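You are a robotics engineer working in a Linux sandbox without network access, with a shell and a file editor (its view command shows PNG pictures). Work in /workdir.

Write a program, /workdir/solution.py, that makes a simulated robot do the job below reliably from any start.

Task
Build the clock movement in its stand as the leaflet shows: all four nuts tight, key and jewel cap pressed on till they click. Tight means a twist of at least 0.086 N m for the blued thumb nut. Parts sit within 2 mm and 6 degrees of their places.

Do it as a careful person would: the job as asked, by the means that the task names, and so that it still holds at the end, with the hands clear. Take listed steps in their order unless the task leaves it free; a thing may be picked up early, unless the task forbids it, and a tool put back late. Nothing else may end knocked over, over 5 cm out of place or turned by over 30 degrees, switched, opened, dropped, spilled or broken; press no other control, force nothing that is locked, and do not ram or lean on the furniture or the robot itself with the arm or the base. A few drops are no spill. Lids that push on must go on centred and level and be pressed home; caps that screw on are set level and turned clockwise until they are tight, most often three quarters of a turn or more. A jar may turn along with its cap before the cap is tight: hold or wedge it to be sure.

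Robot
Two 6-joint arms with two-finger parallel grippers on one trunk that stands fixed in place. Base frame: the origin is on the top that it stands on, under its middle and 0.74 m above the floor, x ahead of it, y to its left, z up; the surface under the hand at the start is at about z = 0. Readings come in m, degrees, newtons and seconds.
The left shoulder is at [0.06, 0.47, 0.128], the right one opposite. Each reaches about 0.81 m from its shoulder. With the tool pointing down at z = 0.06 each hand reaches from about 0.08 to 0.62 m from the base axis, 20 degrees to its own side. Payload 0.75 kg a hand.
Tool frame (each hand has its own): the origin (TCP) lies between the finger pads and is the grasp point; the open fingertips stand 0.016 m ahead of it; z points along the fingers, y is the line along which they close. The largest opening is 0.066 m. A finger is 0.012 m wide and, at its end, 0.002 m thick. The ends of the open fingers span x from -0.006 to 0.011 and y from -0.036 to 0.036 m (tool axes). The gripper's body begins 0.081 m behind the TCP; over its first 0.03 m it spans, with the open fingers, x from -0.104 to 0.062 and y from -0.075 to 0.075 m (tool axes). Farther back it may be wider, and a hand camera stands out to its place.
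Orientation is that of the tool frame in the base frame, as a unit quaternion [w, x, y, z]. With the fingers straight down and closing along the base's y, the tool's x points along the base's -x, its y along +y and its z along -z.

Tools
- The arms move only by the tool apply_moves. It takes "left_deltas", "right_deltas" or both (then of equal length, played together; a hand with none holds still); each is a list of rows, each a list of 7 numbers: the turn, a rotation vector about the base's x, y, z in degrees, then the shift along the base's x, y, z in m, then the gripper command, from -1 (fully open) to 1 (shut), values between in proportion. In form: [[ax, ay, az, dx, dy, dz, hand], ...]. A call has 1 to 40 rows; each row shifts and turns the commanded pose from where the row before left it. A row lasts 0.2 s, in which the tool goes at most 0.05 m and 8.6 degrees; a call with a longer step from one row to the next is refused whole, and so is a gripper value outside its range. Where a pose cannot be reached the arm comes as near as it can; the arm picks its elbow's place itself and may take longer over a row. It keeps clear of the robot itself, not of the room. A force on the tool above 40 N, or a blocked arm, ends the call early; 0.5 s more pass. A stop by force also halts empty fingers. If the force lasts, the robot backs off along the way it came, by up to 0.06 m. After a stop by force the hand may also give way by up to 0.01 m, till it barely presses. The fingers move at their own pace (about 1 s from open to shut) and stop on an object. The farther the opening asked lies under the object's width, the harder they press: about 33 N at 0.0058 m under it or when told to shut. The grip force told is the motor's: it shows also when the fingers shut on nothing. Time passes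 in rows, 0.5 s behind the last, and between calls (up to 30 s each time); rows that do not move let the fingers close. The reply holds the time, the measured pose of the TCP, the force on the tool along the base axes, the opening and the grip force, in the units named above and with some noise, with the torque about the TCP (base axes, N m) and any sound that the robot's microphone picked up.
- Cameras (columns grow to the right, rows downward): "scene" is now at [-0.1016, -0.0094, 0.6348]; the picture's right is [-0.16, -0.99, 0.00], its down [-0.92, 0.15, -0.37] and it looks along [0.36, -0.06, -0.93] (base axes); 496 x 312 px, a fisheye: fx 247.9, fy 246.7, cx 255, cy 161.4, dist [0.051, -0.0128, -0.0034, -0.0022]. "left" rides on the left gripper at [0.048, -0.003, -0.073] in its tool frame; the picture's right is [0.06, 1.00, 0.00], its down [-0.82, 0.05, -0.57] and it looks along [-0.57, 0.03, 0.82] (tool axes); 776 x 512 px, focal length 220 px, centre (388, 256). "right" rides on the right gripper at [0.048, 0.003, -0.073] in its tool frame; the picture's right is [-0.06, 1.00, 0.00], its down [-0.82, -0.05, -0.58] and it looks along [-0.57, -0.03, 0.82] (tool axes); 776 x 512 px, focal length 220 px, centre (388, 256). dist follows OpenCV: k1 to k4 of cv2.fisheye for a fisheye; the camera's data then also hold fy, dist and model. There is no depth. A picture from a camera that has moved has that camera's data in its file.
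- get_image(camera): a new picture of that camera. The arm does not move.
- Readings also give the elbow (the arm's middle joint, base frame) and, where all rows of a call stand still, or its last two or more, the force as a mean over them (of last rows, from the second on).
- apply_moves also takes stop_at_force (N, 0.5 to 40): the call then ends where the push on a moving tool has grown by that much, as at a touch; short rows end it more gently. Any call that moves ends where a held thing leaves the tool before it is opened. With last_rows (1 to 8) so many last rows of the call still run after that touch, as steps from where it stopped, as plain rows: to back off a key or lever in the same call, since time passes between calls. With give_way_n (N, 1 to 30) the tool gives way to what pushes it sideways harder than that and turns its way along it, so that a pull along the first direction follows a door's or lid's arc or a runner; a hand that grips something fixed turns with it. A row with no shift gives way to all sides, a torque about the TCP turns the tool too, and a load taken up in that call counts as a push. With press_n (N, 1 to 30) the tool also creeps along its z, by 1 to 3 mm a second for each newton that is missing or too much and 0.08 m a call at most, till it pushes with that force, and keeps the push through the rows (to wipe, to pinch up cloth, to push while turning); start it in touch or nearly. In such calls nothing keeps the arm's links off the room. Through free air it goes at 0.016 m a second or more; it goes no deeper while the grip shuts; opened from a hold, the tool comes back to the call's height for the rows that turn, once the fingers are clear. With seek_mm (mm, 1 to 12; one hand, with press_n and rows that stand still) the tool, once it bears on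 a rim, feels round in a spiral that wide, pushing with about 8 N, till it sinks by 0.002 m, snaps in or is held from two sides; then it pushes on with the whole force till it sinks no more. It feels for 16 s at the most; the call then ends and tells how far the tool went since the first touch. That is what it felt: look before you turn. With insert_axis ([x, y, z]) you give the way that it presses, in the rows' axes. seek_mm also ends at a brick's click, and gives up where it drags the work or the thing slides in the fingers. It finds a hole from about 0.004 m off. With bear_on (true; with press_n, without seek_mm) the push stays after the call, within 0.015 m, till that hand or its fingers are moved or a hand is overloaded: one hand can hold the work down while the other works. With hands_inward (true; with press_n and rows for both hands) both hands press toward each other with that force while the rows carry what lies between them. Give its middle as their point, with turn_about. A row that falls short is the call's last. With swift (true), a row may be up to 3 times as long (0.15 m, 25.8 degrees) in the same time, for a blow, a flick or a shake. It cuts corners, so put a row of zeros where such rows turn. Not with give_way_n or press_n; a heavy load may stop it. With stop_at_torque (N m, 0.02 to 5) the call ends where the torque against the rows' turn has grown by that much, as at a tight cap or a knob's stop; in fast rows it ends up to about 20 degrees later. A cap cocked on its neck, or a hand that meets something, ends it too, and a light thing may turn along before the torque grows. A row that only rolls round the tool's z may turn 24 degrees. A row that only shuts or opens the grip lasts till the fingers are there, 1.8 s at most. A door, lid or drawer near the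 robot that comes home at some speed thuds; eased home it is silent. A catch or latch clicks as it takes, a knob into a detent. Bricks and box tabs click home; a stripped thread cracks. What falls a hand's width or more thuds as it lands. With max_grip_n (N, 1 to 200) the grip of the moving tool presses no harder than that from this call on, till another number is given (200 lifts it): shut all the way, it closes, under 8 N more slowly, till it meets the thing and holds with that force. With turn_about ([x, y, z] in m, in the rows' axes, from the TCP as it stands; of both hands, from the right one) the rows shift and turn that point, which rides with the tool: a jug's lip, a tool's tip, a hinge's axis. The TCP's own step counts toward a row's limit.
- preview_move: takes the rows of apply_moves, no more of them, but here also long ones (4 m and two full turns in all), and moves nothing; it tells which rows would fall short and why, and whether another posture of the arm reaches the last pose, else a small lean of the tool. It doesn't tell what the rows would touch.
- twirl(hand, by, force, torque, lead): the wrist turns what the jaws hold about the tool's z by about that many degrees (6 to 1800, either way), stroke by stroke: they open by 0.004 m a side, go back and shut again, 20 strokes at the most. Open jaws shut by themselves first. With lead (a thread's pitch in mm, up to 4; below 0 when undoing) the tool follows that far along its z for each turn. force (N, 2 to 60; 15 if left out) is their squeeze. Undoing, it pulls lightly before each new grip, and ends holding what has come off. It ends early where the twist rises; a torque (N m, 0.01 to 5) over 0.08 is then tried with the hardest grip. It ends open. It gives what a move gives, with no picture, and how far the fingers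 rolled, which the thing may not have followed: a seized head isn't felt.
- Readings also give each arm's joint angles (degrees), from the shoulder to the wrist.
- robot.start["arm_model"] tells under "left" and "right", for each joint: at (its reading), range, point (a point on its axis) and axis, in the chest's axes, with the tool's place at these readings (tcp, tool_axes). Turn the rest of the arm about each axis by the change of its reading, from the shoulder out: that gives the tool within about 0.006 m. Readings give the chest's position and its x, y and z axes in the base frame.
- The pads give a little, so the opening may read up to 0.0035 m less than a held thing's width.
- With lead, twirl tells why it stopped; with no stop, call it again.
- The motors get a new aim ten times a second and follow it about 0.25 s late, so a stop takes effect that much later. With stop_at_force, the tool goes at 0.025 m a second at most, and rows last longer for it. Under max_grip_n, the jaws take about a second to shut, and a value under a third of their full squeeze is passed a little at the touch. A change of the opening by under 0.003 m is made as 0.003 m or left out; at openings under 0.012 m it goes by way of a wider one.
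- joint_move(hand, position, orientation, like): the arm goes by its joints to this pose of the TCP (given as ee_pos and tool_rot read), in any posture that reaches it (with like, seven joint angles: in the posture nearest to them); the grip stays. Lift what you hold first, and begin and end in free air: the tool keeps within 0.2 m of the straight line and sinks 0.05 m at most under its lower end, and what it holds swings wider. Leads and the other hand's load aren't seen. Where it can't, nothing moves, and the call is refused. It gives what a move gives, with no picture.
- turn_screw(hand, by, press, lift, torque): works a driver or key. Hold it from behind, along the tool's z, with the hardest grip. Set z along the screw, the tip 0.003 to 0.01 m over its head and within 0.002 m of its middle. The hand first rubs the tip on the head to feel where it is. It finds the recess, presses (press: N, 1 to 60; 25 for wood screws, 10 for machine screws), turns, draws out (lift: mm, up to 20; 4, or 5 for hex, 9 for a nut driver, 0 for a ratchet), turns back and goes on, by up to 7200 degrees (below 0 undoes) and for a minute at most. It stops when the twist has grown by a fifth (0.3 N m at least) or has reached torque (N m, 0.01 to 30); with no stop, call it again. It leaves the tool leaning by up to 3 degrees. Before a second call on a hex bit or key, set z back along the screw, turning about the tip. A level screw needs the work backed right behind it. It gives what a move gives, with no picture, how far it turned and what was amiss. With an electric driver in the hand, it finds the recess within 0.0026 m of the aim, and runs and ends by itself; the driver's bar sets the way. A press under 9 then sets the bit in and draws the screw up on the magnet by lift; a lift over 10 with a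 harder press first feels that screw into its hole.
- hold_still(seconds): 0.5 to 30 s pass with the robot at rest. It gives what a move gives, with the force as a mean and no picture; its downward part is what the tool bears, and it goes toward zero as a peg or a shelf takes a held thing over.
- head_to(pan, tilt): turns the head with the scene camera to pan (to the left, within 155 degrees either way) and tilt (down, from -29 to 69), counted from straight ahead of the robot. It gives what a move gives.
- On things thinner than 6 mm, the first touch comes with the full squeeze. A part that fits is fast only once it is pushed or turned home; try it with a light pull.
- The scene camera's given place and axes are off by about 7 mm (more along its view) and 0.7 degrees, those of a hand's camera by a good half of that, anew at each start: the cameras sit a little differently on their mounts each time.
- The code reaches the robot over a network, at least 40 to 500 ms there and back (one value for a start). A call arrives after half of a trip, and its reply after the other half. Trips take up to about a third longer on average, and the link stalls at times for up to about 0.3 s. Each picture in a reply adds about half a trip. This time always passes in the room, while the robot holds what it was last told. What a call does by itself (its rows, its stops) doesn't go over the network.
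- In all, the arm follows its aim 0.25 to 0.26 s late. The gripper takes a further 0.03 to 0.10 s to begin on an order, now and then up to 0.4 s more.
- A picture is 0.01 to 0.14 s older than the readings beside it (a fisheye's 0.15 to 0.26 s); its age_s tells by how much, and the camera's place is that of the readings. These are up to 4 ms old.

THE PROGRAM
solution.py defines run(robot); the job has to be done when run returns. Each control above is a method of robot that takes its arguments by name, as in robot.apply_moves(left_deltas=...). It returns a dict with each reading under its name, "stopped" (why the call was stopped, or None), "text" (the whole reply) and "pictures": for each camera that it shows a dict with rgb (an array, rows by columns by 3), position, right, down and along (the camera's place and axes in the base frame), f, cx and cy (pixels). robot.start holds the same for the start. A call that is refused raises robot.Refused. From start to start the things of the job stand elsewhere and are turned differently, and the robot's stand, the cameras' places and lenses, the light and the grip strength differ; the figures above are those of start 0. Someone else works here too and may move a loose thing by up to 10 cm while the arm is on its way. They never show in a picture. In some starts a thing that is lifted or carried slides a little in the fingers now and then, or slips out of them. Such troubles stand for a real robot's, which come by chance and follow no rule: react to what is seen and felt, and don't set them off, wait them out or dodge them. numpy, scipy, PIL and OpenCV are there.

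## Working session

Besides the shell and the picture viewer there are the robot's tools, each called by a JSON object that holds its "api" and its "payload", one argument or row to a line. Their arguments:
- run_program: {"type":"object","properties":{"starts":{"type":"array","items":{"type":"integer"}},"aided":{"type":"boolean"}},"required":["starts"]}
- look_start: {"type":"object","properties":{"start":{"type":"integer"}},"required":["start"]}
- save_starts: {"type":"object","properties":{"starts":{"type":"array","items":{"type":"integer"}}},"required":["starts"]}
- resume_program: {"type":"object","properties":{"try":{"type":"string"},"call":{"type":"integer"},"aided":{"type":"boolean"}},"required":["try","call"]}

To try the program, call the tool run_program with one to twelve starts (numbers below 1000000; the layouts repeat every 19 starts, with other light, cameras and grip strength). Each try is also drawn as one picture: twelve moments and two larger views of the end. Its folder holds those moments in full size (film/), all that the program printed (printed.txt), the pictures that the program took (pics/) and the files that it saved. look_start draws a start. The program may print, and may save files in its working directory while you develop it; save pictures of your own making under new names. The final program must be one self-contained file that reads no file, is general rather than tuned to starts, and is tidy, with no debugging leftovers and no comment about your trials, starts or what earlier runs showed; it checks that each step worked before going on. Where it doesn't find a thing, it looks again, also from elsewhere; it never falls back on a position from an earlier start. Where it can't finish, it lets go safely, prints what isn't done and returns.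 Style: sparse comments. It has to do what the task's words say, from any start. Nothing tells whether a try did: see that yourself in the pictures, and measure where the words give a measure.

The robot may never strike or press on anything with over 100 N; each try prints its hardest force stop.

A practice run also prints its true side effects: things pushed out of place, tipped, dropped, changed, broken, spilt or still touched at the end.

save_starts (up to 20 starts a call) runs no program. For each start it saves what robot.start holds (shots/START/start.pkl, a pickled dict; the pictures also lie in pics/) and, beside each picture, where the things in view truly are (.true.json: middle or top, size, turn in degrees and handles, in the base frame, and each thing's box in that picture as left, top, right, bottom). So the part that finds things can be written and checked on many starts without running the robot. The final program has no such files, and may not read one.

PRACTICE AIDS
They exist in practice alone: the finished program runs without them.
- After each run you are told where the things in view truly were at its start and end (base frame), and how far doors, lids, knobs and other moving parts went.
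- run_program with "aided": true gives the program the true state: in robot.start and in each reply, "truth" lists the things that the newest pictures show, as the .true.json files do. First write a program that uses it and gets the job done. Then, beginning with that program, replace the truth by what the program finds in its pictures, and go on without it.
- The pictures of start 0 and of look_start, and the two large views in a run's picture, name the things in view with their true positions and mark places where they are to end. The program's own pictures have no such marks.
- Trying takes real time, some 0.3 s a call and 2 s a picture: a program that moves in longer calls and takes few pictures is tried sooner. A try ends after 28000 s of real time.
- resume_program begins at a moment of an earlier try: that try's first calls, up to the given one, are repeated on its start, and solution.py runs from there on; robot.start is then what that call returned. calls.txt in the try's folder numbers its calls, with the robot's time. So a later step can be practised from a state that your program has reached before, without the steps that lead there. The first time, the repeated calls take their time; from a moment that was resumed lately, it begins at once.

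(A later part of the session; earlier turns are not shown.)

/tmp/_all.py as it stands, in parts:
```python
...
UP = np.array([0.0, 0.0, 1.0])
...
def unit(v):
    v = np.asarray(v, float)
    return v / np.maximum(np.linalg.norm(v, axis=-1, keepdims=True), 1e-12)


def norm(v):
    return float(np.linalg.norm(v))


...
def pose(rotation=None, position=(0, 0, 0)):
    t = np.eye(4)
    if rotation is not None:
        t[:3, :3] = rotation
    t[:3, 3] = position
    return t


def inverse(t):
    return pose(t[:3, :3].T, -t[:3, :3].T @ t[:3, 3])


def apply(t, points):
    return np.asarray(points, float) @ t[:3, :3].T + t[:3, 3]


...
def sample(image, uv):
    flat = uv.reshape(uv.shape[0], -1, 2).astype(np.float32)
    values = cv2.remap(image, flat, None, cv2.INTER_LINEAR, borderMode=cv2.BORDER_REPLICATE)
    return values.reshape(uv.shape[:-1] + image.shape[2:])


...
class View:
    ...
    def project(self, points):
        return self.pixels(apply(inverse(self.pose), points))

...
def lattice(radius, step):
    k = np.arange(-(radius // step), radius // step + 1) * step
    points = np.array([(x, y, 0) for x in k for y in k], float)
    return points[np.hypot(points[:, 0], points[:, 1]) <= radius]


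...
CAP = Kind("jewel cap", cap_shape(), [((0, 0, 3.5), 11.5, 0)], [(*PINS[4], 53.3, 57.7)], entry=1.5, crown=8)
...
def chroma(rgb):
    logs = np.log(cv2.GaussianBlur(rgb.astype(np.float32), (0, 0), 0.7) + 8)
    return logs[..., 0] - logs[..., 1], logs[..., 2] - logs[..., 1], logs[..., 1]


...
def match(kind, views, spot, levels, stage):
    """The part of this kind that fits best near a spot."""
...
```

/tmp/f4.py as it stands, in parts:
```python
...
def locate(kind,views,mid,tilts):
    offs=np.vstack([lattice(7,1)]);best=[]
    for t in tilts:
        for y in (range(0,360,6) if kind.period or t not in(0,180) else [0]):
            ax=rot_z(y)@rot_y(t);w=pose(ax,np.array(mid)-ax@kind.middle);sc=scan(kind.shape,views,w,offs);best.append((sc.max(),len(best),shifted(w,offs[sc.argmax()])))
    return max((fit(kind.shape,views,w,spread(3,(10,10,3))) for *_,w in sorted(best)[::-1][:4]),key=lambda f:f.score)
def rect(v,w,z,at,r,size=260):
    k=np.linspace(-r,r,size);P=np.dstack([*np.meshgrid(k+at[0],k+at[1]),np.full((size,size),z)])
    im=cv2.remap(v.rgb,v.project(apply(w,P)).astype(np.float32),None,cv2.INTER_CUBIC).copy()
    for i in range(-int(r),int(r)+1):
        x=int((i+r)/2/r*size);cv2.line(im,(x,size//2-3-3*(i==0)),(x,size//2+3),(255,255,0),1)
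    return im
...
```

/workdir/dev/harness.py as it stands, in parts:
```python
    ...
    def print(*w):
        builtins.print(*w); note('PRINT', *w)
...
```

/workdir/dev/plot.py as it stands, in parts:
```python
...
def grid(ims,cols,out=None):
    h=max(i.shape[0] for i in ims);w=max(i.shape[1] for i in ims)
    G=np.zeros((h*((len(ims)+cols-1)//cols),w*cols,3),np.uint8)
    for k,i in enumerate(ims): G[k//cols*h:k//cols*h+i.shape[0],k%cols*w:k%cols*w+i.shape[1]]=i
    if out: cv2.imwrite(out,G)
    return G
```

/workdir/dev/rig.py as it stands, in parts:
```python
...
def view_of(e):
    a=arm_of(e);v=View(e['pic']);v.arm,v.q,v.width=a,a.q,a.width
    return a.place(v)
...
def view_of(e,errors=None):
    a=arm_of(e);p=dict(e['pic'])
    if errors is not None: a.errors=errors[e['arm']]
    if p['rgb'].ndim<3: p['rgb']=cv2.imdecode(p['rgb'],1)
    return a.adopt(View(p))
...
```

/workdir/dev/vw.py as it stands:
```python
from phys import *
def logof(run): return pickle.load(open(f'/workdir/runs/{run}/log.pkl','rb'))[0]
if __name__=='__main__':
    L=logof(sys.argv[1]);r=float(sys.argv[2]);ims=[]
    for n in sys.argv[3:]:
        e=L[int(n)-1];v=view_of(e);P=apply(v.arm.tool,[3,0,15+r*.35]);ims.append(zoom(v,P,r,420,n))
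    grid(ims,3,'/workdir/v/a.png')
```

```bash
cd /workdir; cat src/b_vision.py src/g_map.py
```

```text
COLOUR_MIX = np.float32([[0.35, 0.45, 0.2], [0.8, -0.8, 0], [0.35, 0.35, -0.7]])


class Shape:
    """Edge samples and occluding solids of a rigid thing, in mm."""

    def __init__(self, spacing=1.2):
        self.spacing = spacing
        self.rows = np.zeros((0, 16))
        self.solids = np.zeros((0, 7))

    def _add(self, points, tangent, outward, side=0, radius=0, sign=0, weight=1, face=(0, 0, 0)):
        n = len(points)
        columns = [points, np.broadcast_to(tangent, (n, 3)), np.broadcast_to(outward, (n, 3))]
        columns += [np.broadcast_to(v, (n,))[:, None] for v in (side, radius, sign, weight)]
        self.rows = np.vstack([self.rows, np.hstack(columns + [np.broadcast_to(face, (n, 3))])])
        return self

    def ring(self, radius, z, at=(0, 0), arc=(0, 360), upright=False, **kind):
        n = max(3, int(np.radians(arc[1] - arc[0]) * max(radius, 2.5) / self.spacing + 0.37))
        a = np.radians(arc[0] + (arc[1] - arc[0]) * (np.arange(n) + 0.5) / n)
        out = np.c_[np.cos(a), np.sin(a), 0 * a]
        points, tangent = out * radius + [at[0], at[1], z], np.cross(UP, out)
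        order = [0, 2, 1] if upright else [0, 1, 2]
        return self._add(points[:, order], tangent[:, order], out[:, order], **kind)

    def underside(self, mouth, *rings, at=(0, 0)):
        """The bore's mouth and the rings (radius, z) that show only from below."""
        for radius, z in rings:
            self.ring(radius, z, at, face=-UP)
        return self.ring(mouth, 0, at, weight=2, face=-UP)

    @property
    def total(self):
        return self.rows[self.rows[:, 15] >= 0, 12].sum()

    def line(self, a, b, outward, **kind):
        a, b = np.array(a, float), np.array(b, float)
        n = max(1, int(norm(b - a) / self.spacing + 0.37))
        points = a + (b - a) * ((np.arange(n) + 0.5) / n)[:, None]
        return self._add(points, unit(b - a), np.array(outward, float), **kind)

    def wall(self, radius, z0, z1, at=(0, 0), **kind):
        for side in (-1, 1):
            self.line((*at, z0), (*at, z1), UP, side=side, radius=radius, **kind)
        return self

    def solid(self, radius, z0, z1, at=(0, 0), bore=-1, upright=False):
        self.solids = np.vstack([self.solids, [*at, radius, bore, z0, z1, upright]])
        return self

    def joined(self, other, offset, weight=0.0):
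        both = Shape(self.spacing)
        rows, solids = other.rows.copy(), other.solids.copy()
        rows[:, :3] += offset
        rows[:, 12] *= weight
        for s in solids:
            x, y, z = np.array(offset)[[0, 2, 1]] if s[6] else offset
            s[[0, 1, 4, 5]] += x, y, z, z
        both.rows = np.vstack([self.rows, rows]) if weight else self.rows
        both.solids = np.vstack([self.solids, solids])
        return both

    def cloud(self):
        """Points all over the solids' surfaces, about a millimetre apart."""
        parts = []
        for x, y, radius, _, z0, z1, upright in self.solids:
            n = int(2 * np.pi * radius) + 1
            rim = np.c_[np.cos(np.arange(n) * 2 * np.pi / n), np.sin(np.arange(n) * 2 * np.pi / n), np.zeros(n)] * radius
            layers = [lattice(radius, 1.0) + UP * z for z in (z0, z1)] + [rim + UP * z for z in np.linspace(z0, z1, int(z1 - z0) + 2)]
            parts.append((np.vstack(layers) + [x, y, 0])[:, [0, 2, 1] if upright else [0, 1, 2]])
        return np.vstack(parts)

    def hides(self, points, eye, margin=-0.08):
        hidden = np.zeros(len(points), bool)
        for upright, order in ((0, [0, 1, 2]), (1, [0, 2, 1])):
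            s = self.solids[self.solids[:, 6] == upright]
            if not len(s):
                continue
            p = points[:, order]
            d = eye[order] - p
            dz = np.where(np.abs(d[:, 2:]) < 1e-6, 1e-6, d[:, 2:])
            t0, t1 = (s[:, 4] - margin - p[:, 2:]) / dz, (s[:, 5] + margin - p[:, 2:]) / dz
            lo, hi = np.clip(np.minimum(t0, t1), 0, 1), np.clip(np.maximum(t0, t1), 0, 1)
            x, y = p[:, :1] - s[:, 0], p[:, 1:2] - s[:, 1]
            dx, dy = d[:, :1], d[:, 1:2]
            t = np.clip(-(x * dx + y * dy) / (dx * dx + dy * dy + 1e-9), lo, hi)
            near, first, last = (np.hypot(x + k * dx, y + k * dy) for k in (t, lo, hi))
            hidden |= ((hi > lo) & (near < s[:, 2] + margin) & (np.maximum(first, last) > s[:, 3] - margin)).any(1)
        return hidden

    def seen_from(self, eye):
        """Sample points and their outward directions, with silhouettes placed for this eye."""
        points, outward = self.rows[:, :3].copy(), self.rows[:, 6:9].copy()
        wall = self.rows[:, 9] != 0
        d = eye[:2] - points[wall, :2]
        radius = self.rows[wall, 10]
        spread = np.arccos(np.minimum(radius / np.maximum(np.hypot(*d.T), 1e-6), 1))
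        a = np.arctan2(d[:, 1], d[:, 0]) + self.rows[wall, 9] * spread
        outward[wall] = np.c_[np.cos(a), np.sin(a), 0 * a]
        points[wall] += outward[wall] * radius[:, None]
        return points, outward


def sample(image, uv):
    flat = uv.reshape(uv.shape[0], -1, 2).astype(np.float32)
    values = cv2.remap(image, flat, None, cv2.INTER_LINEAR, borderMode=cv2.BORDER_REPLICATE)
    return values.reshape(uv.shape[:-1] + image.shape[2:])


@functools.lru_cache(14)
def gradients(view):
    colour = cv2.GaussianBlur(cv2.transform(view.rgb.astype(np.float32), COLOUR_MIX), (0, 0), 0.6)
    return [cv2.Scharr(colour, -1, k, 1 - k).astype(np.int16) for k in (1, 0)]


class View:
    """A hand camera's picture."""

    def __init__(self, picture):
        self.rgb = picture["rgb"][:400].copy()
        self.f = picture["f"]
        self.centre = np.array([picture["cx"], picture["cy"]]) - 0.5
        self.size = np.array(self.rgb.shape[1::-1])
        axes = np.c_[picture["right"], picture["down"], picture["along"]]
        self.read = pose(Rotation.from_matrix(axes).as_matrix(), np.array(picture["position"]) * 1000)
        self.pose = self.read
        self.blocked = np.zeros(self.rgb.shape[:2], np.uint8)
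        self.level = cv2.blur(cv2.transform(self.rgb, COLOUR_MIX[:1]), (7, 7))

    def mask_fingers(self, lens, width):
        for side in (-1, 1):
            corners = np.array(FINGER_OUTLINE) * [1, side, 1] + [0, side * width / 2, 0]
            uv = self.pixels(apply(inverse(lens), corners))
            below = [[uv[-1, 0], 2000], [uv[0, 0], 2000]]
            cv2.fillPoly(self.blocked, [np.vstack([uv, below]).round().astype(np.int32)], 1)
        self.blocked = cv2.dilate(self.blocked, np.ones((5, 5)))

    def altered(self, where, blocked):
        other = copy.copy(self)
        other.pose, other.blocked = where, blocked
        other.__dict__.pop("edge_maps", None)
        return other

    def without(self, points):
        """The same view with whatever these points cover left out."""
        cover = np.zeros_like(self.blocked)
        cv2.fillConvexPoly(cover, cv2.convexHull(self.project(points).clip(-2000, 2000).astype(np.int32)), 1)
        return self.altered(self.pose, self.blocked | cv2.dilate(cover, np.ones((7, 7))))

    def edge_maps(self):
        """Edge clarity for eight directions of the normal, widened by a pixel or two."""
        dx, dy = (slope.astype(np.float32) / 32 for slope in gradients(self))
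        ones = np.ones((1, 3), np.float32)
        xx, xy, yy = (cv2.GaussianBlur(cv2.transform(p, ones), (3, 3), 0.6) for p in (dx * dx, dx * dy, dy * dy))
        half, maps = (1.5 + np.float32(0.035) * self.level) ** 2, []
        for a in np.arange(8) * np.pi / 8:
            c, s = float(np.cos(a)), float(np.sin(a))
            across = np.maximum(c * c * xx + 2 * c * s * xy + s * s * yy, 0)
            net = np.maximum(np.sqrt(across) - 1.5 * np.sqrt(np.maximum(xx + yy - across, 0)), 0) ** 2
            clarity = (255 * net / (net + half)).astype(np.uint8) * (1 - self.blocked)
            maps.append(cv2.GaussianBlur(clarity, (0, 0), 0.8))
        return np.array(maps)

    def pixels(self, in_camera):
        return in_camera[..., :2] / np.maximum(in_camera[..., 2:], 1.0) * self.f + self.centre

    def project(self, points):
        return self.pixels(apply(inverse(self.pose), points))

    def rays(self, uv):
        flat = (np.asarray(uv, float) - self.centre) / self.f
        return np.concatenate([flat, np.ones_like(flat[..., :1])], -1) @ self.pose[:3, :3].T

    def on_level(self, uv, z):
        ray = self.rays(uv)
        return self.pose[:3, 3] + ray * ((z - self.pose[2, 3]) / np.minimum(ray[..., 2:], -1e-3))

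    def on_mat(self):
        return self.on_level(np.dstack(np.meshgrid(*map(np.arange, self.size))), 0)

    def clear(self, uv):
        inside = np.all((uv > 2) & (uv < self.size - 3), -1)
        at = np.clip(uv + 0.5, 0, self.size - 1).astype(int)
        return inside & (self.blocked[at[..., 1], at[..., 0]] == 0)

    def outline(self, shape, where, eye=None):
        """The visible edge samples: index, point in the camera's frame, pixel and outward pixel normal."""
        to_camera = inverse(self.pose if eye is None else eye) @ where
        origin = inverse(to_camera)[:3, 3]
        points, outward = shape.seen_from(origin)
        seen = apply(to_camera, points)
        uv = self.pixels(seen)
        along = self.pixels(apply(to_camera, points + 0.1 * shape.rows[:, 3:6])) - uv
        away = self.pixels(apply(to_camera, points + 0.1 * outward)) - uv
        normal = unit(along[:, ::-1] * [1, -1])
        normal *= np.where((normal * away).sum(1) < 0, -1, 1)[:, None]
        length = np.linalg.norm(along, axis=1) * 10 * seen[:, 2] / self.f
        facing = (shape.rows[:, 13:] * (origin - points)).sum(1) >= 0
        keep = np.flatnonzero(self.clear(uv) & facing & (seen[:, 2] > 15) & (length > 0.15))
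        keep = keep[~shape.hides(points[keep], origin)]
        weight = shape.rows[keep, 12] * np.minimum(length[keep], 1)
        return keep, seen[keep], uv[keep], normal[keep], weight

    def strength(self, uv, normal, sign):
        """How clearly an edge with this normal runs through each pixel, from 0 to 1, and its raw slope."""
        tangent = normal[..., ::-1] * [1, -1]
        gx, gy = (sum(sample(slope, uv + k * tangent) for k in (-1, 0, 1)) / 96 for slope in gradients(self))
        across = gx * normal[..., :1] + gy * normal[..., 1:]
        slope = np.linalg.norm(across, axis=-1)
        askew = np.linalg.norm(gx * tangent[..., :1] + gy * tangent[..., 1:], axis=-1)
        net = np.maximum(slope - askew, 0) * np.where(sign * across[..., 0] > 0, 0.15, 1)
        half = 1.5 + 0.035 * sample(self.level, uv)
        return net ** 2 / (net ** 2 + half ** 2), slope

    def nearest_edges(self, uv, normal, sign, reach):
        steps = np.arange(-np.ceil(reach) - 1, np.ceil(reach) + 1.1, 0.5)
        line = uv[:, None] + steps[:, None] * normal[:, None]
        clarity, slope = self.strength(line, normal[:, None], sign[:, None])
        left, mid, right = slope[:, :-4], slope[:, 2:-2], slope[:, 4:]
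        peak = (mid >= slope[:, 1:-3]) & (mid > slope[:, 3:-1]) & self.clear(line[:, 2:-2])
        offset = steps[2:-2] + np.clip(0.5 * (left - right) / np.minimum(left - 2 * mid + right, -1e-3), -0.5, 0.5)
        merit = peak * clarity[:, 2:-2] * mid ** 0.5 * np.exp(-(offset / reach) ** 2 * 1.5)
        at = np.arange(len(uv)), merit.argmax(1)
        return offset[at], (peak * clarity[:, 2:-2])[at]


class Fit:
    def __init__(self, where, info, score, seen):
        self.pose, self.info, self.score, self.seen = where, info, score, seen


def fit(shape, views, where, prior=None, centre=None, reaches=(5, 3.5, 2.5, 2, 1.5, 1.5)):
    """Moves a shape's pose onto the edges in the views; prior is an information matrix about centre."""
    centre = where if centre is None else centre
    prior = np.eye(6) * 1e-4 if prior is None else prior
    info, score, seen = prior, 0.0, 0.0
    for reach in reaches:
        slopes, offsets, weights, counts = [], [], [], []
        for view in views:
            keep, points, uv, normal, weight = view.outline(shape, where)
            if not len(keep):
                continue
            offset, clarity = view.nearest_edges(uv, normal, shape.rows[keep, 11], reach)
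            depth = points[:, 2:]
            pull = np.c_[normal, -(normal * points[:, :2]).sum(1, keepdims=True) / depth] * view.f / depth
            pull = pull @ view.pose[:3, :3].T
            arm = apply(view.pose, points) - where[:3, 3]
            slopes.append(np.c_[np.radians(np.cross(arm, pull)), pull])
            offsets.append(offset)
            weights.append(weight * clarity)
            counts.append(weight)
        if not slopes:
            return Fit(where, prior, 0.0, 0.0)
        slopes, offsets, weights, counts = map(np.concatenate, (slopes, offsets, weights, counts))
        drift, step, scale = gap(where, centre), np.zeros(6), 0.35 * reach
        for _ in range(4):
            w = weights / (1 + ((offsets - slopes @ step) / scale) ** 2) / (scale + 0.3) ** 2
            info = slopes.T @ (slopes * w[:, None]) + prior
            step = np.linalg.solve(info, slopes.T @ (w * offsets) - prior @ drift)
        where = nudged(where, step)
        seen = counts.sum() / shape.total
        score = (weights * np.exp(-((offsets - slopes @ step) / 1.0) ** 2)).sum() / counts.sum()
    return Fit(where, info, score, seen)


def scan(shape, views, where, offsets):
    """A quick edge score of the shape shifted by each of the offsets."""
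    total, count = np.zeros(len(offsets)), 1e-6
    for view in views:
        _, _, uv, normal, weight = view.outline(shape, where)
        if weight.sum() < 0.15 * shape.total:
            continue
        uv, normal, weight = (values[::len(uv) // 150 + 1] for values in (uv, normal, weight))
        moved = view.project(where[:3, 3] + offsets) - view.project(where[:3, 3])
        u, v = ((np.int32(uv[:, k] * 8 + 4) + np.int32(moved[:, k, None] * 8)) >> 3 for k in (0, 1))
        direction = np.int32(np.round(np.arctan2(normal[:, 1], normal[:, 0]) * 8 / np.pi)) % 8
        rows, columns = view.blocked.shape
        at = (direction * rows + v.clip(0, rows - 1)) * columns + u.clip(0, columns - 1)
        total += view.edge_maps.take(at) @ np.float32(weight / 255)
        count += weight.sum()
    return total / count


def lattice(radius, step):
    k = np.arange(-(radius // step), radius // step + 1) * step
    points = np.array([(x, y, 0) for x in k for y in k], float)
    return points[np.hypot(points[:, 0], points[:, 1]) <= radius]


def spread(turns, shifts, axes=np.eye(3)):
    """The information matrix of independent errors (degrees, mm) along the given axes."""
    info = np.zeros((6, 6))
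    info[:3, :3] = axes @ np.diag(1 / (np.ones(3) * turns) ** 2) @ axes.T
    info[3:, 3:] = axes @ np.diag(1 / (np.ones(3) * shifts) ** 2) @ axes.T
    return info
MAT, WOOD, GLARE, STEEL, BRASS, BLUE, RED, UNSEEN = range(8)
CELL, BOARD_TOP = 2, 8.0
LEVELS = np.array([2, 5, 8, 11, 14, 17, 20, 24, 28, 32, 36, 40, 44])
GRID = np.dstack(np.meshgrid(*(np.arange(n // CELL) * CELL + low for n, low in zip(MAP_SIZE, MAP_ORIGIN)), [0], indexing="ij"))
FIXED = np.maximum.reduce([height * (np.linalg.norm(GRID - middle, axis=2) < radius) for middle, radius, height in (
    ((0, 0, 0), 52, 25), ((-5, 0, 0), 40, 600), *(((60, y, 0), *size) for y in (-470, 470) for size in ((108, 45), (75, 190))))]).astype(np.float32)


def chroma(rgb):
    logs = np.log(cv2.GaussianBlur(rgb.astype(np.float32), (0, 0), 0.7) + 8)
    return logs[..., 0] - logs[..., 1], logs[..., 2] - logs[..., 1], logs[..., 1]


def mat_colour(views):
    """The green mat's chroma, as one camera renders it."""
    red, blue, light = (np.concatenate(part) for part in zip(*(chroma(view.rgb[:200:3, ::3]) for view in views)))
    mat = (light > 4) & (red < np.percentile(red[light > 4], 8) + 0.07)
    for _ in range(2):
        colour = np.median(red[mat]), np.median(blue[mat])
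        mat = (light > 4) & (np.abs(red - colour[0]) < 0.06) & (np.abs(blue - colour[1]) < 0.06)
    return colour


def materials(view, mat):
    red, blue, light = chroma(view.rgb)
    red, blue, coded = red - mat[0], blue - mat[1], np.clip(light * 40, 0, 255).astype(np.uint8)
    even = cv2.absdiff(coded, cv2.medianBlur(coded, 15)) < 11
    pale = even & (blue > -0.34) & (red < 0.5)
    tests = {UNSEEN: view.blocked > 0, MAT: even & (np.abs(red) < 0.085) & (np.abs(blue) < 0.1),
             WOOD: pale & (red > 0.2) & (blue < -0.06), GLARE: pale & (view.rgb[..., 0] > 245),
             BLUE: blue > 0.3, RED: red > 0.55, BRASS: blue < -0.34}
    return np.select(list(tests.values()), list(tests), STEEL).astype(np.uint8)


def disc(diameter):
    return cv2.getStructuringElement(cv2.MORPH_ELLIPSE, (int(diameter / CELL) | 1,) * 2)


def covered(view, points, margin=0):
    """The pixels within the hull of these points."""
    mask = np.zeros_like(view.blocked)
    ahead = points[apply(inverse(view.pose), points)[:, 2] > 5]
    if len(ahead):
        cv2.fillConvexPoly(mask, cv2.convexHull(view.project(ahead).clip(-9000, 9000).round().astype(np.int32)), 1)
    return cv2.dilate(mask, np.ones((2 * margin + 1,) * 2)) > 0


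def vote(views, masks, z):
    """The share of the views in which each cell of the level z falls on the mask, and their weight."""
    total = np.zeros((*MAP_SIZE // CELL, 2), np.float32)
    for view, mask in zip(views, masks):
        lens = np.array([[view.f, 0, view.centre[0]], [0, view.f, view.centre[1]], [0, 0, 1]])
        spread_out = np.c_[[0, CELL, 0], [CELL, 0, 0], np.r_[MAP_ORIGIN, z] - view.pose[:3, 3]]
        total += cv2.warpPerspective(np.dstack([mask * view.trust, view.trust]).astype(np.float32), lens @ view.pose[:3, :3].T @ spread_out,
                                     total.shape[1::-1], flags=cv2.INTER_LINEAR | cv2.WARP_INVERSE_MAP)
    return total[..., 0] / (total[..., 1] + 1e-3), total[..., 1]


def coarse_cells(points):
    return tuple(at // CELL for at in cells(points))


def fine(coarse):
    return np.kron(coarse, np.ones((CELL, CELL))).astype(np.float32)


def inside(where, half):
    return (np.abs(apply(inverse(where), GRID)[..., :2]) < half).all(2)


def silhouette(view, points):
    """The window of the picture round these points, and their mask in it."""
    uv = view.project(points).round().astype(int)
    low, high = np.clip(uv.min(0) - 9, 0, view.size - 1), np.clip(uv.max(0) + 10, 1, view.size)
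    uv = uv[((uv >= low) & (uv < high)).all(1)] - low
    mask = np.zeros((high - low)[::-1], np.uint8)
    mask[uv[:, 1], uv[:, 0]] = 1
    return np.s_[low[1]:high[1], low[0]:high[0]], cv2.morphologyEx(mask, cv2.MORPH_CLOSE, np.ones((3, 3)))


class Layout:
    """What a round of views tells of the bench: boards, tall things, and small things standing about."""

    def __init__(self, views, plate, earlier=None):
        self.views, self.plate = views, plate
        self.taken = (FIXED > 0) | inside(plate, (90, 52))
        for view in views:
            self.prepare(view)
        self.boards = earlier.boards if earlier else self.find_boards()
        self.floor = sum((inside(*board) for board in self.boards), 0 * FIXED).clip(0, 1) * BOARD_TOP
        self.tall = earlier.tall if earlier else self.find_tall()
        self.shunned = cv2.dilate(np.maximum(self.tall, FIXED), disc(14)) > 0
        for view in views:
            self.mark_oddities(view)

    def add(self, view):
        self.prepare(view)
        self.mark_oddities(view)
        self.views.append(view)

    def prepare(self, view):
        view.materials = materials(view, view.arm.mat)
        far = np.linalg.norm(view.on_mat() - view.pose[:3, 3], axis=2)
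        usable = view.blocked == 0
        for corners in (((-89, -51, -PLATE_TOP), (89, 51, 2)), ((-74, -42, 0), (74, 42, 58))):
            usable &= ~covered(view, apply(self.plate, box_points(*corners, 20)))
        view.trust = (np.clip((400 - far) / 170, 0, 1) ** 2 * usable).astype(np.float16)

    def share(self, kinds, z):
        return vote(self.views, [np.isin(view.materials, kinds) for view in self.views], z)

    def level(self, points):
        return self.floor[coarse_cells(points)]

    def find_boards(self):
        wood, weight = self.share((WOOD, GLARE), BOARD_TOP)
        grain = self.share((WOOD,), BOARD_TOP)[0]
        bare = (self.share((MAT,), BOARD_TOP)[0] > 0.25) | (weight < 0.05) | self.taken
        count, labels = cv2.connectedComponents(cv2.morphologyEx((~bare).astype(np.uint8), cv2.MORPH_OPEN, disc(62)))
        boards = []
        for area in (labels == k for k in range(1, count)):
            middle, size, angle = cv2.minAreaRect(GRID[area][:, :2].astype(np.float32))
            if wood[area].mean() > 0.5 and grain[area].mean() > 0.15 and max(size) < 250:
                boards.append((pose(rot_z(angle), (*middle, 0)), np.array(size) / 2 + 0.5))
        return boards

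    def find_tall(self):
        """The leaflets, as slopes that rise from where the mat ends."""
        hidden = np.uint8((self.share((MAT,), 0)[0] < 0.2) & (self.floor == 0) & ~self.taken & (GRID[..., 0] > 300))
        hidden = cv2.dilate(hidden & cv2.dilate(cv2.morphologyEx(hidden, cv2.MORPH_OPEN, disc(70)), disc(24)), disc(8))
        return np.minimum(cv2.distanceTransform(hidden, cv2.DIST_L2, 5) * CELL * 2.8, 275)

    def mark_oddities(self, view):
        """Marks the pixels that are neither mat nor board."""
        view.odd = view.materials > MAT
        for where, half in self.boards:
            outer = covered(view, apply(where, box_points((*-half - 2, 0), (*half + 2, BOARD_TOP), 20)), 2)
            inner = covered(view, apply(where, box_points((*-half + 5, BOARD_TOP), (*half - 5, BOARD_TOP), 20)))
            view.odd &= ~outer | (view.materials > GLARE)
            view.trust[outer & ~inner & (view.materials < BRASS)] *= 0.05
        view.trust[self.shunned[coarse_cells(view.on_mat())]] = 0

    def explain(self, part):
        for view in self.views:
            if apply(inverse(view.pose), part.middle)[2] > 50:
                window, mask = silhouette(view, part.cloud())
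                view.trust[window][cv2.dilate(mask, np.ones((9, 9))) > 0] = 0

    def carve(self):
        """For each level, the cells that most views see as odd."""
        masks = [cv2.dilate(view.odd.astype(np.uint8), np.ones((3, 3))) for view in self.views]
        free = ~self.taken & ~self.shunned
        shares = [vote(self.views, masks, z) for z in LEVELS]
        return np.array([(share > 0.62) & (weight > 0.4) & free & (z > self.floor) for z, (share, weight) in zip(LEVELS, shares)])

    def spots(self):
        """Where things seem to stand, the bulkiest first."""
        filled = self.carve()
        bulk = cv2.GaussianBlur((filled * np.exp(-LEVELS / 30)[:, None, None]).sum(0), (0, 0), 3.0)
        bulk += 1e-9 * np.arange(bulk.size).reshape(bulk.shape)
        peaks = (bulk >= cv2.dilate(bulk, disc(22))) & (bulk > 0.3) & inside(pose(None, (300, 0, 0)), (310, 540)) & ~self.shunned
        return list(GRID[peaks][np.argsort(-bulk[peaks])].astype(float))

    def ground(self):
        """The heights of all that has not been explained as a part."""
        filled = self.carve()
        rooted = np.cumprod(filled | (LEVELS[:, None, None] <= self.floor), axis=0) * filled
        things = (rooted * LEVELS[:, None, None]).max(0)
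        things = np.where(things > self.floor + 4, np.minimum(things + 3, 15), 0)
        return np.maximum(self.bare(), fine(things))

    def bare(self):
        return fine(np.maximum.reduce([self.floor, self.tall, FIXED]))
```

```bash
cd /workdir; ls runs | sed 's/_.*//' | sort | uniq -c | tail -14 | tr '\n' ' '; echo; cat dev/slips.py | head -30; timeout 300 python dev/slips.py 028 029 030 031 032 033 034 2>&1 | cut -c1-200 | tail -50; cat dev/lab.py; cat /tmp/f4.py | head -30
```

```text
      1 022       1 023       6 024       2 025       2 026       4 027       6 028       6 029       1 030       1 031       6 032       1 033       6 034       6 035 
import sys,re,glob
for f in sorted(sum((glob.glob(f'/workdir/runs/{p}_start*/notes.txt') for p in sys.argv[1:]),[])):
    L=[re.sub(r'np.float64|array','',l.strip()) for l in open(f)]
    for i,l in enumerate(L):
        m=re.search(r'the (.*) is not in the fingers',l)
        if not m or 'CHAOS' in L[i-1]: continue
        k=m.group(1);prev=[x for x in L[:i] if k+' at [' in x]
        if not prev or 'inspect' in L[i-2]: continue
        nxt=[x for x in L[i+1:] if k+' at [' in x or 'SKIP' in x or 'Stopped' in x]
        sq=lambda s:re.sub(r' +',' ',s).replace('. ',' ').replace('.]',']')
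        at=re.search(r'now the *(\[.*?\])',L[i-1]);p=lambda s:int(re.search(r' (\d+)p',s).group(1))
        print(f.split('/')[-2],k,sq(prev[-1].split(' at ')[1].split(' cost')[0]),'|',sq(at.group(1)) if at else L[i-1].split(']')[1].split()[0],'->',nxt and sq(nxt[0].split(' at ')[-1].split(' cost')[0])[:42],nxt and p(nxt[0])-p(l),'p')
028_start11 spring barrel [ 102 -129 11] tilt 1 right 105 10 | follow -> [ 98 -134 11] tilt 1 left 270 20 6 p
028_start14 cross bridge [428 -84 21] tilt 0 right 90 10 | follow -> [380 -87 15] tilt 164 right 90 140 8 p
028_start3 balance wheel [259 276 13] tilt 0 left 0 20 | follow -> [262 325 15] tilt 1 left 240 32 47 p
029_start1 escape wheel [376 -17 19] tilt 0 right 60 10 | follow -> [377 -19 19] tilt 0 right 120 0 11 p
029_start10 straight bridge [460 57 20] tilt 0 left 270 10 | reach -> [455 62 21] tilt 0 left 270 20 6 p
029_start13 spring barrel [ 110 -111 11] tilt 1 right 105 0 | follow -> [746s 194p] PRINT Stopped: the spring barr 132 p
032_start0 ratchet wheel [357 173 14] tilt 0 left 0 0 | [357 176 67] -> [354 177 14] tilt 0 left 330 10 6 p
032_start0 winding key [231 342 6] tilt 90 left 90 -62 | [231 351 29] -> [231 342 6] tilt 90 left 90 -55 6 p
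032_start18 winding key [151 -3 5] tilt 107 left 90 -80 | [149 -11 92] -> [137 -10 5] tilt 90 right 90 -62 6 p
032_start18 winding key [137 -10 5] tilt 90 right 90 -62 | [139 -8 55] -> [152 5 5] tilt 91 left 90 -62 8 p
032_start9 spring barrel [105 -23 10] tilt 0 right 120 10 | reach -> [ 57 -94 10] tilt 0 right 165 0 6 p
032_start9 escape wheel [204 264 19] tilt 1 left 270 32 | reach -> [211 256 9] tilt 76 left 210 -35 8 p
032_start9 escape wheel [211 256 9] tilt 76 left 210 -35 | reach -> [199 252 8] tilt 76 left 195 -22 8 p
034_start1 thumb nut [ 75 -258 7] tilt 0 right 75 10 | [ 75 -261 66] -> [367 28 5] tilt 0 left 195 10 6 p
034_start1 ratchet wheel [453 241 5] tilt 0 left 315 10 | [450 243 37] -> [452 239 5] tilt 0 left 15 -10 6 p
034_start1 ratchet wheel [452 239 5] tilt 0 left 300 20 | reach -> [456 225 5] tilt 0 left 30 -22 6 p
034_start11 straight bridge [432 38 21] tilt 0 left 270 10 | [419 37 174] -> [388 35 12] tilt 1 left 270 0 8 p
034_start11 ratchet wheel [230 150 11] tilt 34 left 75 10 | [219 153 66] -> [234 154 13] tilt 1 left 300 0 6 p
034_start2 cross bridge [387 -34 18] tilt 2 right 90 0 | reach -> [386 -34 17] tilt 3 right 270 -10 8 p
034_start2 cross bridge [381 -43 15] tilt 17 right 270 20 | [362 -41 71] -> [380 -35 14] tilt 16 right 90 -22 13 p
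034_start2 ratchet wheel [474 228 8] tilt 0 left 45 0 | [299 51 137] -> [383 42 12] tilt 19 left 45 10 134 p
034_start2 ratchet wheel [383 42 12] tilt 19 left 45 10 | reach -> [2484s 528p 2272m] PRINT SKIPPED the ratch 125 p
034_start3 balance wheel [259 277 14] tilt 1 left 0 20 | [291 120 197] -> [167 249 14] tilt 0 left 30 32 47 p
034_start7 pallet anchor [378 255 18] tilt 0 left 315 20 | reach -> [731s 162p 564m] PRINT SKIPPED the pallet  46 p
    import os
    key = int(os.getcwd().split('start')[-1]); rng = np.random.default_rng(key)
    victims = []
    pick = Hands.pick
    def truth_of(kind):
        return [(0, [round(v * 1000) for v in t['centre']], t['tilt']) for t in LOG[-1]['truth'] or [] if all(w in t['name'] for w in kind.name.split())]
    def pick2(s, part, plan):
        hold = pick(s, part, plan)
        if victims:
            for p in s.parts:
                if p.kind is part.kind: p.kind = copy.copy(p.kind)
            victims.pop(); a = hold.arm; above = s.headroom()
            for _ in range(400):
                spot = np.array([rng.uniform(150, s.plate[0, 3] + 40), -a.side * rng.uniform(20, 330), 0])
                tool = pose(hand_axes(heading(spot - shoulder(a.side)) + rng.uniform(-40, 40), rng.choice([-62, -50, 62, 75]) , rng.uniform(-30, 30)), spot + UP * rng.uniform(100, 130))
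                if strain(a, tool) is not None and not inside_stand(s.plate, spot, 55) and above(tool) > 35: break
            s.hover(hold, tool)
            note('LAB drop', part.kind.name, hold.where[:3, 3].round(), round(angle_between(hold.where[:3, 2], UP)))
            a.set_opening(min(a.width + 12, 66)); a.set_opening(0); hold.check()
        return hold
    def put_on2(s, hold, seat):
        note('LAB held', hold.kind.name, truth_of(hold.kind)); s.put_aside(hold); s.look(hold.arm)
        near = [t for t in truth_of(hold.kind) if norm(np.array(t[1]) - hold.part.middle) < 30]
        print('OK' if near and near[0][2] < 10 else 'CHECK', hold.kind.name, near[0][2] if near else None, len(LOG))
    def build2(s):
        s.find_all(s.calibrate())
        kinds = [NUT, RATCHET, CAP, BALANCE, CROSS, BARREL, NUT, KEY, STRAIGHT, ANCHOR, (LARGE, MEDIUM, SMALL, ESCAPE)[key % 4]]
        for kind in kinds:
            victims[:] = [1]
            try: s.install(kind, kind.seats[0])
            except Unfinished as e:
                print('SKIPPED', e, len(LOG)); s.withdraw(); s.hold = None
    def known2(s, kind, lost):
        if lost is not None: s.search([kind], lost)
        if not any(p.kind is kind for p in s.parts):
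            note('LAB survey'); keep = s.parts
            layout = Layout(s.look_at(s.bench_sights(0), 195), s.plate, s.layout)
            for part in s.parts: layout.explain(part)
            s.identify(layout, [kind])
        if not any(p.kind is kind for p in s.parts): raise Unfinished(f'the {kind.name} was not found')
    def print2(*w, p=print):
        (note if str(w[0]).startswith('Trying') else p)(*w)
    print = print2
    Hands.pick, Hands.put_on, Job.build, Job.secure, Job.ensure_known = pick2, put_on2, build2, lambda *a: True, known2
import sys,re;sys.path.insert(0,'/workdir/dev')
from vw import *
def locate(kind,views,mid,tilts):
    offs=np.vstack([lattice(7,1)]);best=[]
    for t in tilts:
        for y in (range(0,360,6) if kind.period or t not in(0,180) else [0]):
            ax=rot_z(y)@rot_y(t);w=pose(ax,np.array(mid)-ax@kind.middle);sc=scan(kind.shape,views,w,offs);best.append((sc.max(),len(best),shifted(w,offs[sc.argmax()])))
    return max((fit(kind.shape,views,w,spread(3,(10,10,3))) for *_,w in sorted(best)[::-1][:4]),key=lambda f:f.score)
def rect(v,w,z,at,r,size=260):
    k=np.linspace(-r,r,size);P=np.dstack([*np.meshgrid(k+at[0],k+at[1]),np.full((size,size),z)])
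    im=cv2.remap(v.rgb,v.project(apply(w,P)).astype(np.float32),None,cv2.INTER_CUBIC).copy()
    for i in range(-int(r),int(r)+1):
        x=int((i+r)/2/r*size);cv2.line(im,(x,size//2-3-3*(i==0)),(x,size//2+3),(255,255,0),1)
    return im
if __name__=='__main__':
  ims=[]
  for run,n,kind,mid,t,z,at in (('035_start13',124,CAP,(112,29,6),180,0,(0,0)),('035_start0',117,CAP,(265,-156,15),180,0,(0,0)),('035_start0',155,BALANCE,(210,222,6),180,0,(0,0)),('035_start10',137,BALANCE,(267,157,13),180,0,(0,0)),('035_start0',146,BALANCE,(467,328,7),0,9,(0,0)),
   ('035_start8',311,LARGE,(272,-358,25),132,0,(0,0)),('035_start8',300,LARGE,(150,-29,20),0,37,(0,0)),('035_start16',314,STRAIGHT,(238,-318,12),180,0,(0,0)),('035_start16',301,STRAIGHT,(428,-56,21),0,5,(0,0)),('035_start0',185,BARREL,(272,155,21),165,0,(0,0)),
   ('034_start1',245,NUT,(104,-261,7),180,0,(0,0)),('034_start2',285,RATCHET,(384,43,7),162,0,(0,0)),('035_start16',168,CROSS,(263,49,16),164,0,JEWELS[1]),('035_start16',168,CROSS,(263,49,16),164,0,ENDS[0]),('035_start0',185,BARREL,(272,155,21),165,0.8,(20,0))):
    L=logof(run);views=[view_of(L[k-1]) for k in (n-1,n)];f=locate(kind,views,mid,[t]);print(kind.name,round(f.score,2),apply(f.pose,kind.middle).round(),round(angle_between(f.pose[:3,2],UP)))
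    ims.append(rect(views[1],f.pose,z,at,8))
  grid(ims,5,'/workdir/v/a.png')
```

```bash
cd /workdir; cat dev/vw.py | head -30; cat > /tmp/g1.py <<'E'
import sys,re;sys.path.insert(0,'/workdir/dev');sys.path.insert(0,'/tmp')
from f4 import *
import glob
ims=[]
for run in sorted(x.split('/')[-1] for p in sys.argv[1:] for x in glob.glob(f'/workdir/runs/{p}_start*')):
    try: L=logof(run)
    except Exception: continue
    lines=[l for l in open(f'/workdir/runs/{run}/notes.txt') if 'flipped' not in l]
    for i,l in enumerate(lines[:-2]):
        m=re.match(r'\[\d+s (\d+)p.*?\] (.*) at \[(.*?)\] tilt (\d+) .*',l)
        if not m or m[2]!='jewel cap' or 'sight' not in lines[i+1] or 'sight' not in lines[i+2]: continue
        n=int(re.match(r'\[\d+s (\d+)p',lines[i+2])[1]);views=[view_of(L[k-1]) for k in (n-1,n)];mid=np.array(m[3].split(),float);t=int(m[4])
        tr=[x['tilt'] for k in (n,n-1) for x in L[k-1]['truth'] or [] if 'cap' in x['name'] and norm(np.array(x['centre'])*1000-mid)<16]
        f=locate(CAP,views,mid,[t if 3<t<177 else 0]);out=[]
        for v in views:
            red,blue,_=chroma(v.rgb);eye=apply(inverse(f.pose),v.pose[:3,3]);z=8*(eye[2]>4)
            uv=v.project(apply(f.pose,lattice(2,.5)+UP*z));rim=v.project(apply(f.pose,unit(lattice(2,1)+1e-3)*4.3+UP*z))
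            out.append((round(float(np.median(sample(red,uv))),2),round(float(np.median(sample(red,rim))),2),round(float(unit(eye)[2]),2)))
        print(run,n,t,tr[:1],round(f.score,2),out)
        ims.append(rect(views[1],f.pose,z,(0,0),8,130))
grid(ims,10,'/workdir/v/a.png')
E
timeout 550 python -u /tmp/g1.py 032 034 035 028
```

```text
from phys import *
def logof(run): return pickle.load(open(f'/workdir/runs/{run}/log.pkl','rb'))[0]
if __name__=='__main__':
    L=logof(sys.argv[1]);r=float(sys.argv[2]);ims=[]
    for n in sys.argv[3:]:
        e=L[int(n)-1];v=view_of(e);P=apply(v.arm.tool,[3,0,15+r*.35]);ims.append(zoom(v,P,r,420,n))
    grid(ims,3,'/workdir/v/a.png')
028_start11 200 0 [] 0.78 [(0.93, -0.25, 0.88), (0.93, -0.26, 0.82)]
028_start14 237 0 [] 0.74 [(0.92, -0.03, 0.89), (0.88, -0.15, 0.84)]
028_start6 198 0 [] 0.76 [(0.73, -0.12, 0.86), (0.81, -0.14, 0.79)]
032_start0 190 0 [] 0.84 [(0.64, -0.18, 0.89), (0.76, -0.21, 0.83)]
032_start15 197 0 [] 0.83 [(0.81, -0.21, 0.87), (0.82, -0.2, 0.81)]
032_start16 195 0 [0] 0.83 [(0.92, -0.14, 0.84), (0.95, -0.14, 0.79)]
032_start17 214 0 [] 0.79 [(0.9, -0.03, 0.8), (0.95, -0.07, 0.71)]
032_start18 190 0 [] 0.81 [(0.8, -0.21, 0.86), (0.85, -0.2, 0.8)]
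032_start9 213 0 [] 0.78 [(0.88, -0.25, 0.86), (0.85, -0.26, 0.8)]
034_start1 321 0 [] 0.8 [(0.84, -0.19, 0.86), (0.9, -0.22, 0.8)]
034_start11 327 0 [] 0.78 [(0.9, -0.25, 0.88), (0.88, -0.27, 0.82)]
034_start2 530 0 [0] 0.79 [(0.88, -0.14, 0.88), (0.92, -0.19, 0.82)]
034_start3 286 0 [] 0.76 [(0.92, -0.2, 0.88), (0.91, -0.24, 0.8)]
034_start3 295 1 [] 0.82 [(0.98, -0.22, 0.93), (1.02, -0.23, 0.89)]
034_start6 314 0 [] 0.79 [(0.76, -0.11, 0.85), (0.84, -0.15, 0.79)]
034_start6 323 0 [] 0.72 [(0.85, -0.11, 0.93), (0.89, -0.18, 0.88)]
034_start7 554 0 [0] 0.81 [(0.73, -0.25, 0.92), (0.92, -0.27, 0.89)]
035_start0 108 0 [] 0.84 [(0.72, -0.2, 0.88), (0.77, -0.2, 0.83)]
035_start0 117 0 [] 0.61 [(-0.37, -0.24, 0.97), (-0.33, -0.25, 0.95)]
035_start0 119 179 [] 0.63 [(-0.2, -0.16, 0.99), (-0.29, -0.22, 0.97)]
035_start0 127 0 [] 0.63 [(-0.3, -0.21, 0.9), (-0.25, -0.18, 0.81)]
035_start0 129 178 [] 0.62 [(-0.22, -0.08, 0.58), (-0.13, -0.13, 0.28)]
035_start0 141 88 [] 0.71 [(0.78, -0.46, 0.82), (0.73, -0.43, 0.94)]
035_start10 91 0 [] 0.84 [(0.81, -0.19, 0.87), (0.88, -0.19, 0.79)]
035_start10 100 0 [] 0.6 [(-0.29, -0.27, 0.94), (-0.23, -0.29, 0.91)]
035_start10 102 178 [] 0.57 [(-0.23, -0.21, 0.61), (0.13, 0.06, 0.33)]
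035_start10 110 0 [] 0.55 [(-0.29, -0.28, 0.88), (-0.26, -0.26, 0.78)]
035_start10 112 179 [] 0.82 [(-0.07, -0.01, 1.0), (-0.11, -0.07, 1.0)]
035_start10 114 4 [] 0.58 [(-0.37, -0.29, 0.98), (-0.29, -0.3, 0.97)]
035_start10 123 0 [] 0.8 [(-0.14, -0.12, 1.0), (-0.22, -0.16, 1.0)]
035_start13 95 0 [] 0.74 [(0.87, -0.08, 0.87), (0.95, -0.12, 0.81)]
035_start13 104 0 [] 0.56 [(-0.27, -0.23, 0.94), (-0.25, -0.2, 0.9)]
035_start13 106 178 [] 0.66 [(-0.22, -0.16, 0.61), (-0.13, -0.02, 0.35)]
035_start13 116 0 [180] 0.6 [(-0.28, -0.22, 0.86), (-0.28, -0.2, 0.78)]
035_start13 118 178 [180] 0.88 [(-0.2, -0.26, 1.0), (-0.22, -0.27, 1.0)]
035_start13 120 5 [180] 0.55 [(-0.35, -0.23, 0.99), (-0.24, -0.25, 0.98)]
035_start13 122 178 [180] 0.89 [(-0.17, -0.16, 1.0), (-0.19, -0.17, 1.0)]
035_start13 124 3 [180] 0.75 [(-0.16, -0.22, 0.79), (-0.19, -0.14, 0.66)]
035_start16 119 0 [] 0.81 [(0.86, -0.14, 0.86), (0.97, -0.16, 0.79)]
035_start16 130 93 [] 0.63 [(0.04, 0.05, -0.72), (0.12, 0.07, -0.84)]
035_start16 140 0 [] 0.75 [(-0.26, -0.24, 0.95), (-0.16, -0.25, 0.91)]
035_start8 97 0 [0] 0.81 [(0.97, -0.17, 0.85), (0.95, -0.23, 0.8)]
035_start8 108 91 [86] 0.69 [(0.51, 0.15, 0.15), (0.77, 0.17, 0.2)]
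035_start8 118 84 [] 0.53 [(0.85, -0.13, -0.67), (-0.14, -0.14, -0.86)]
035_start8 122 5 [] 0.38 [(0.86, -0.2, 0.96), (-0.15, -0.14, 0.92)]
035_start8 130 0 [0] 0.83 [(0.83, -0.2, 0.81), (0.9, -0.17, 0.68)]
```

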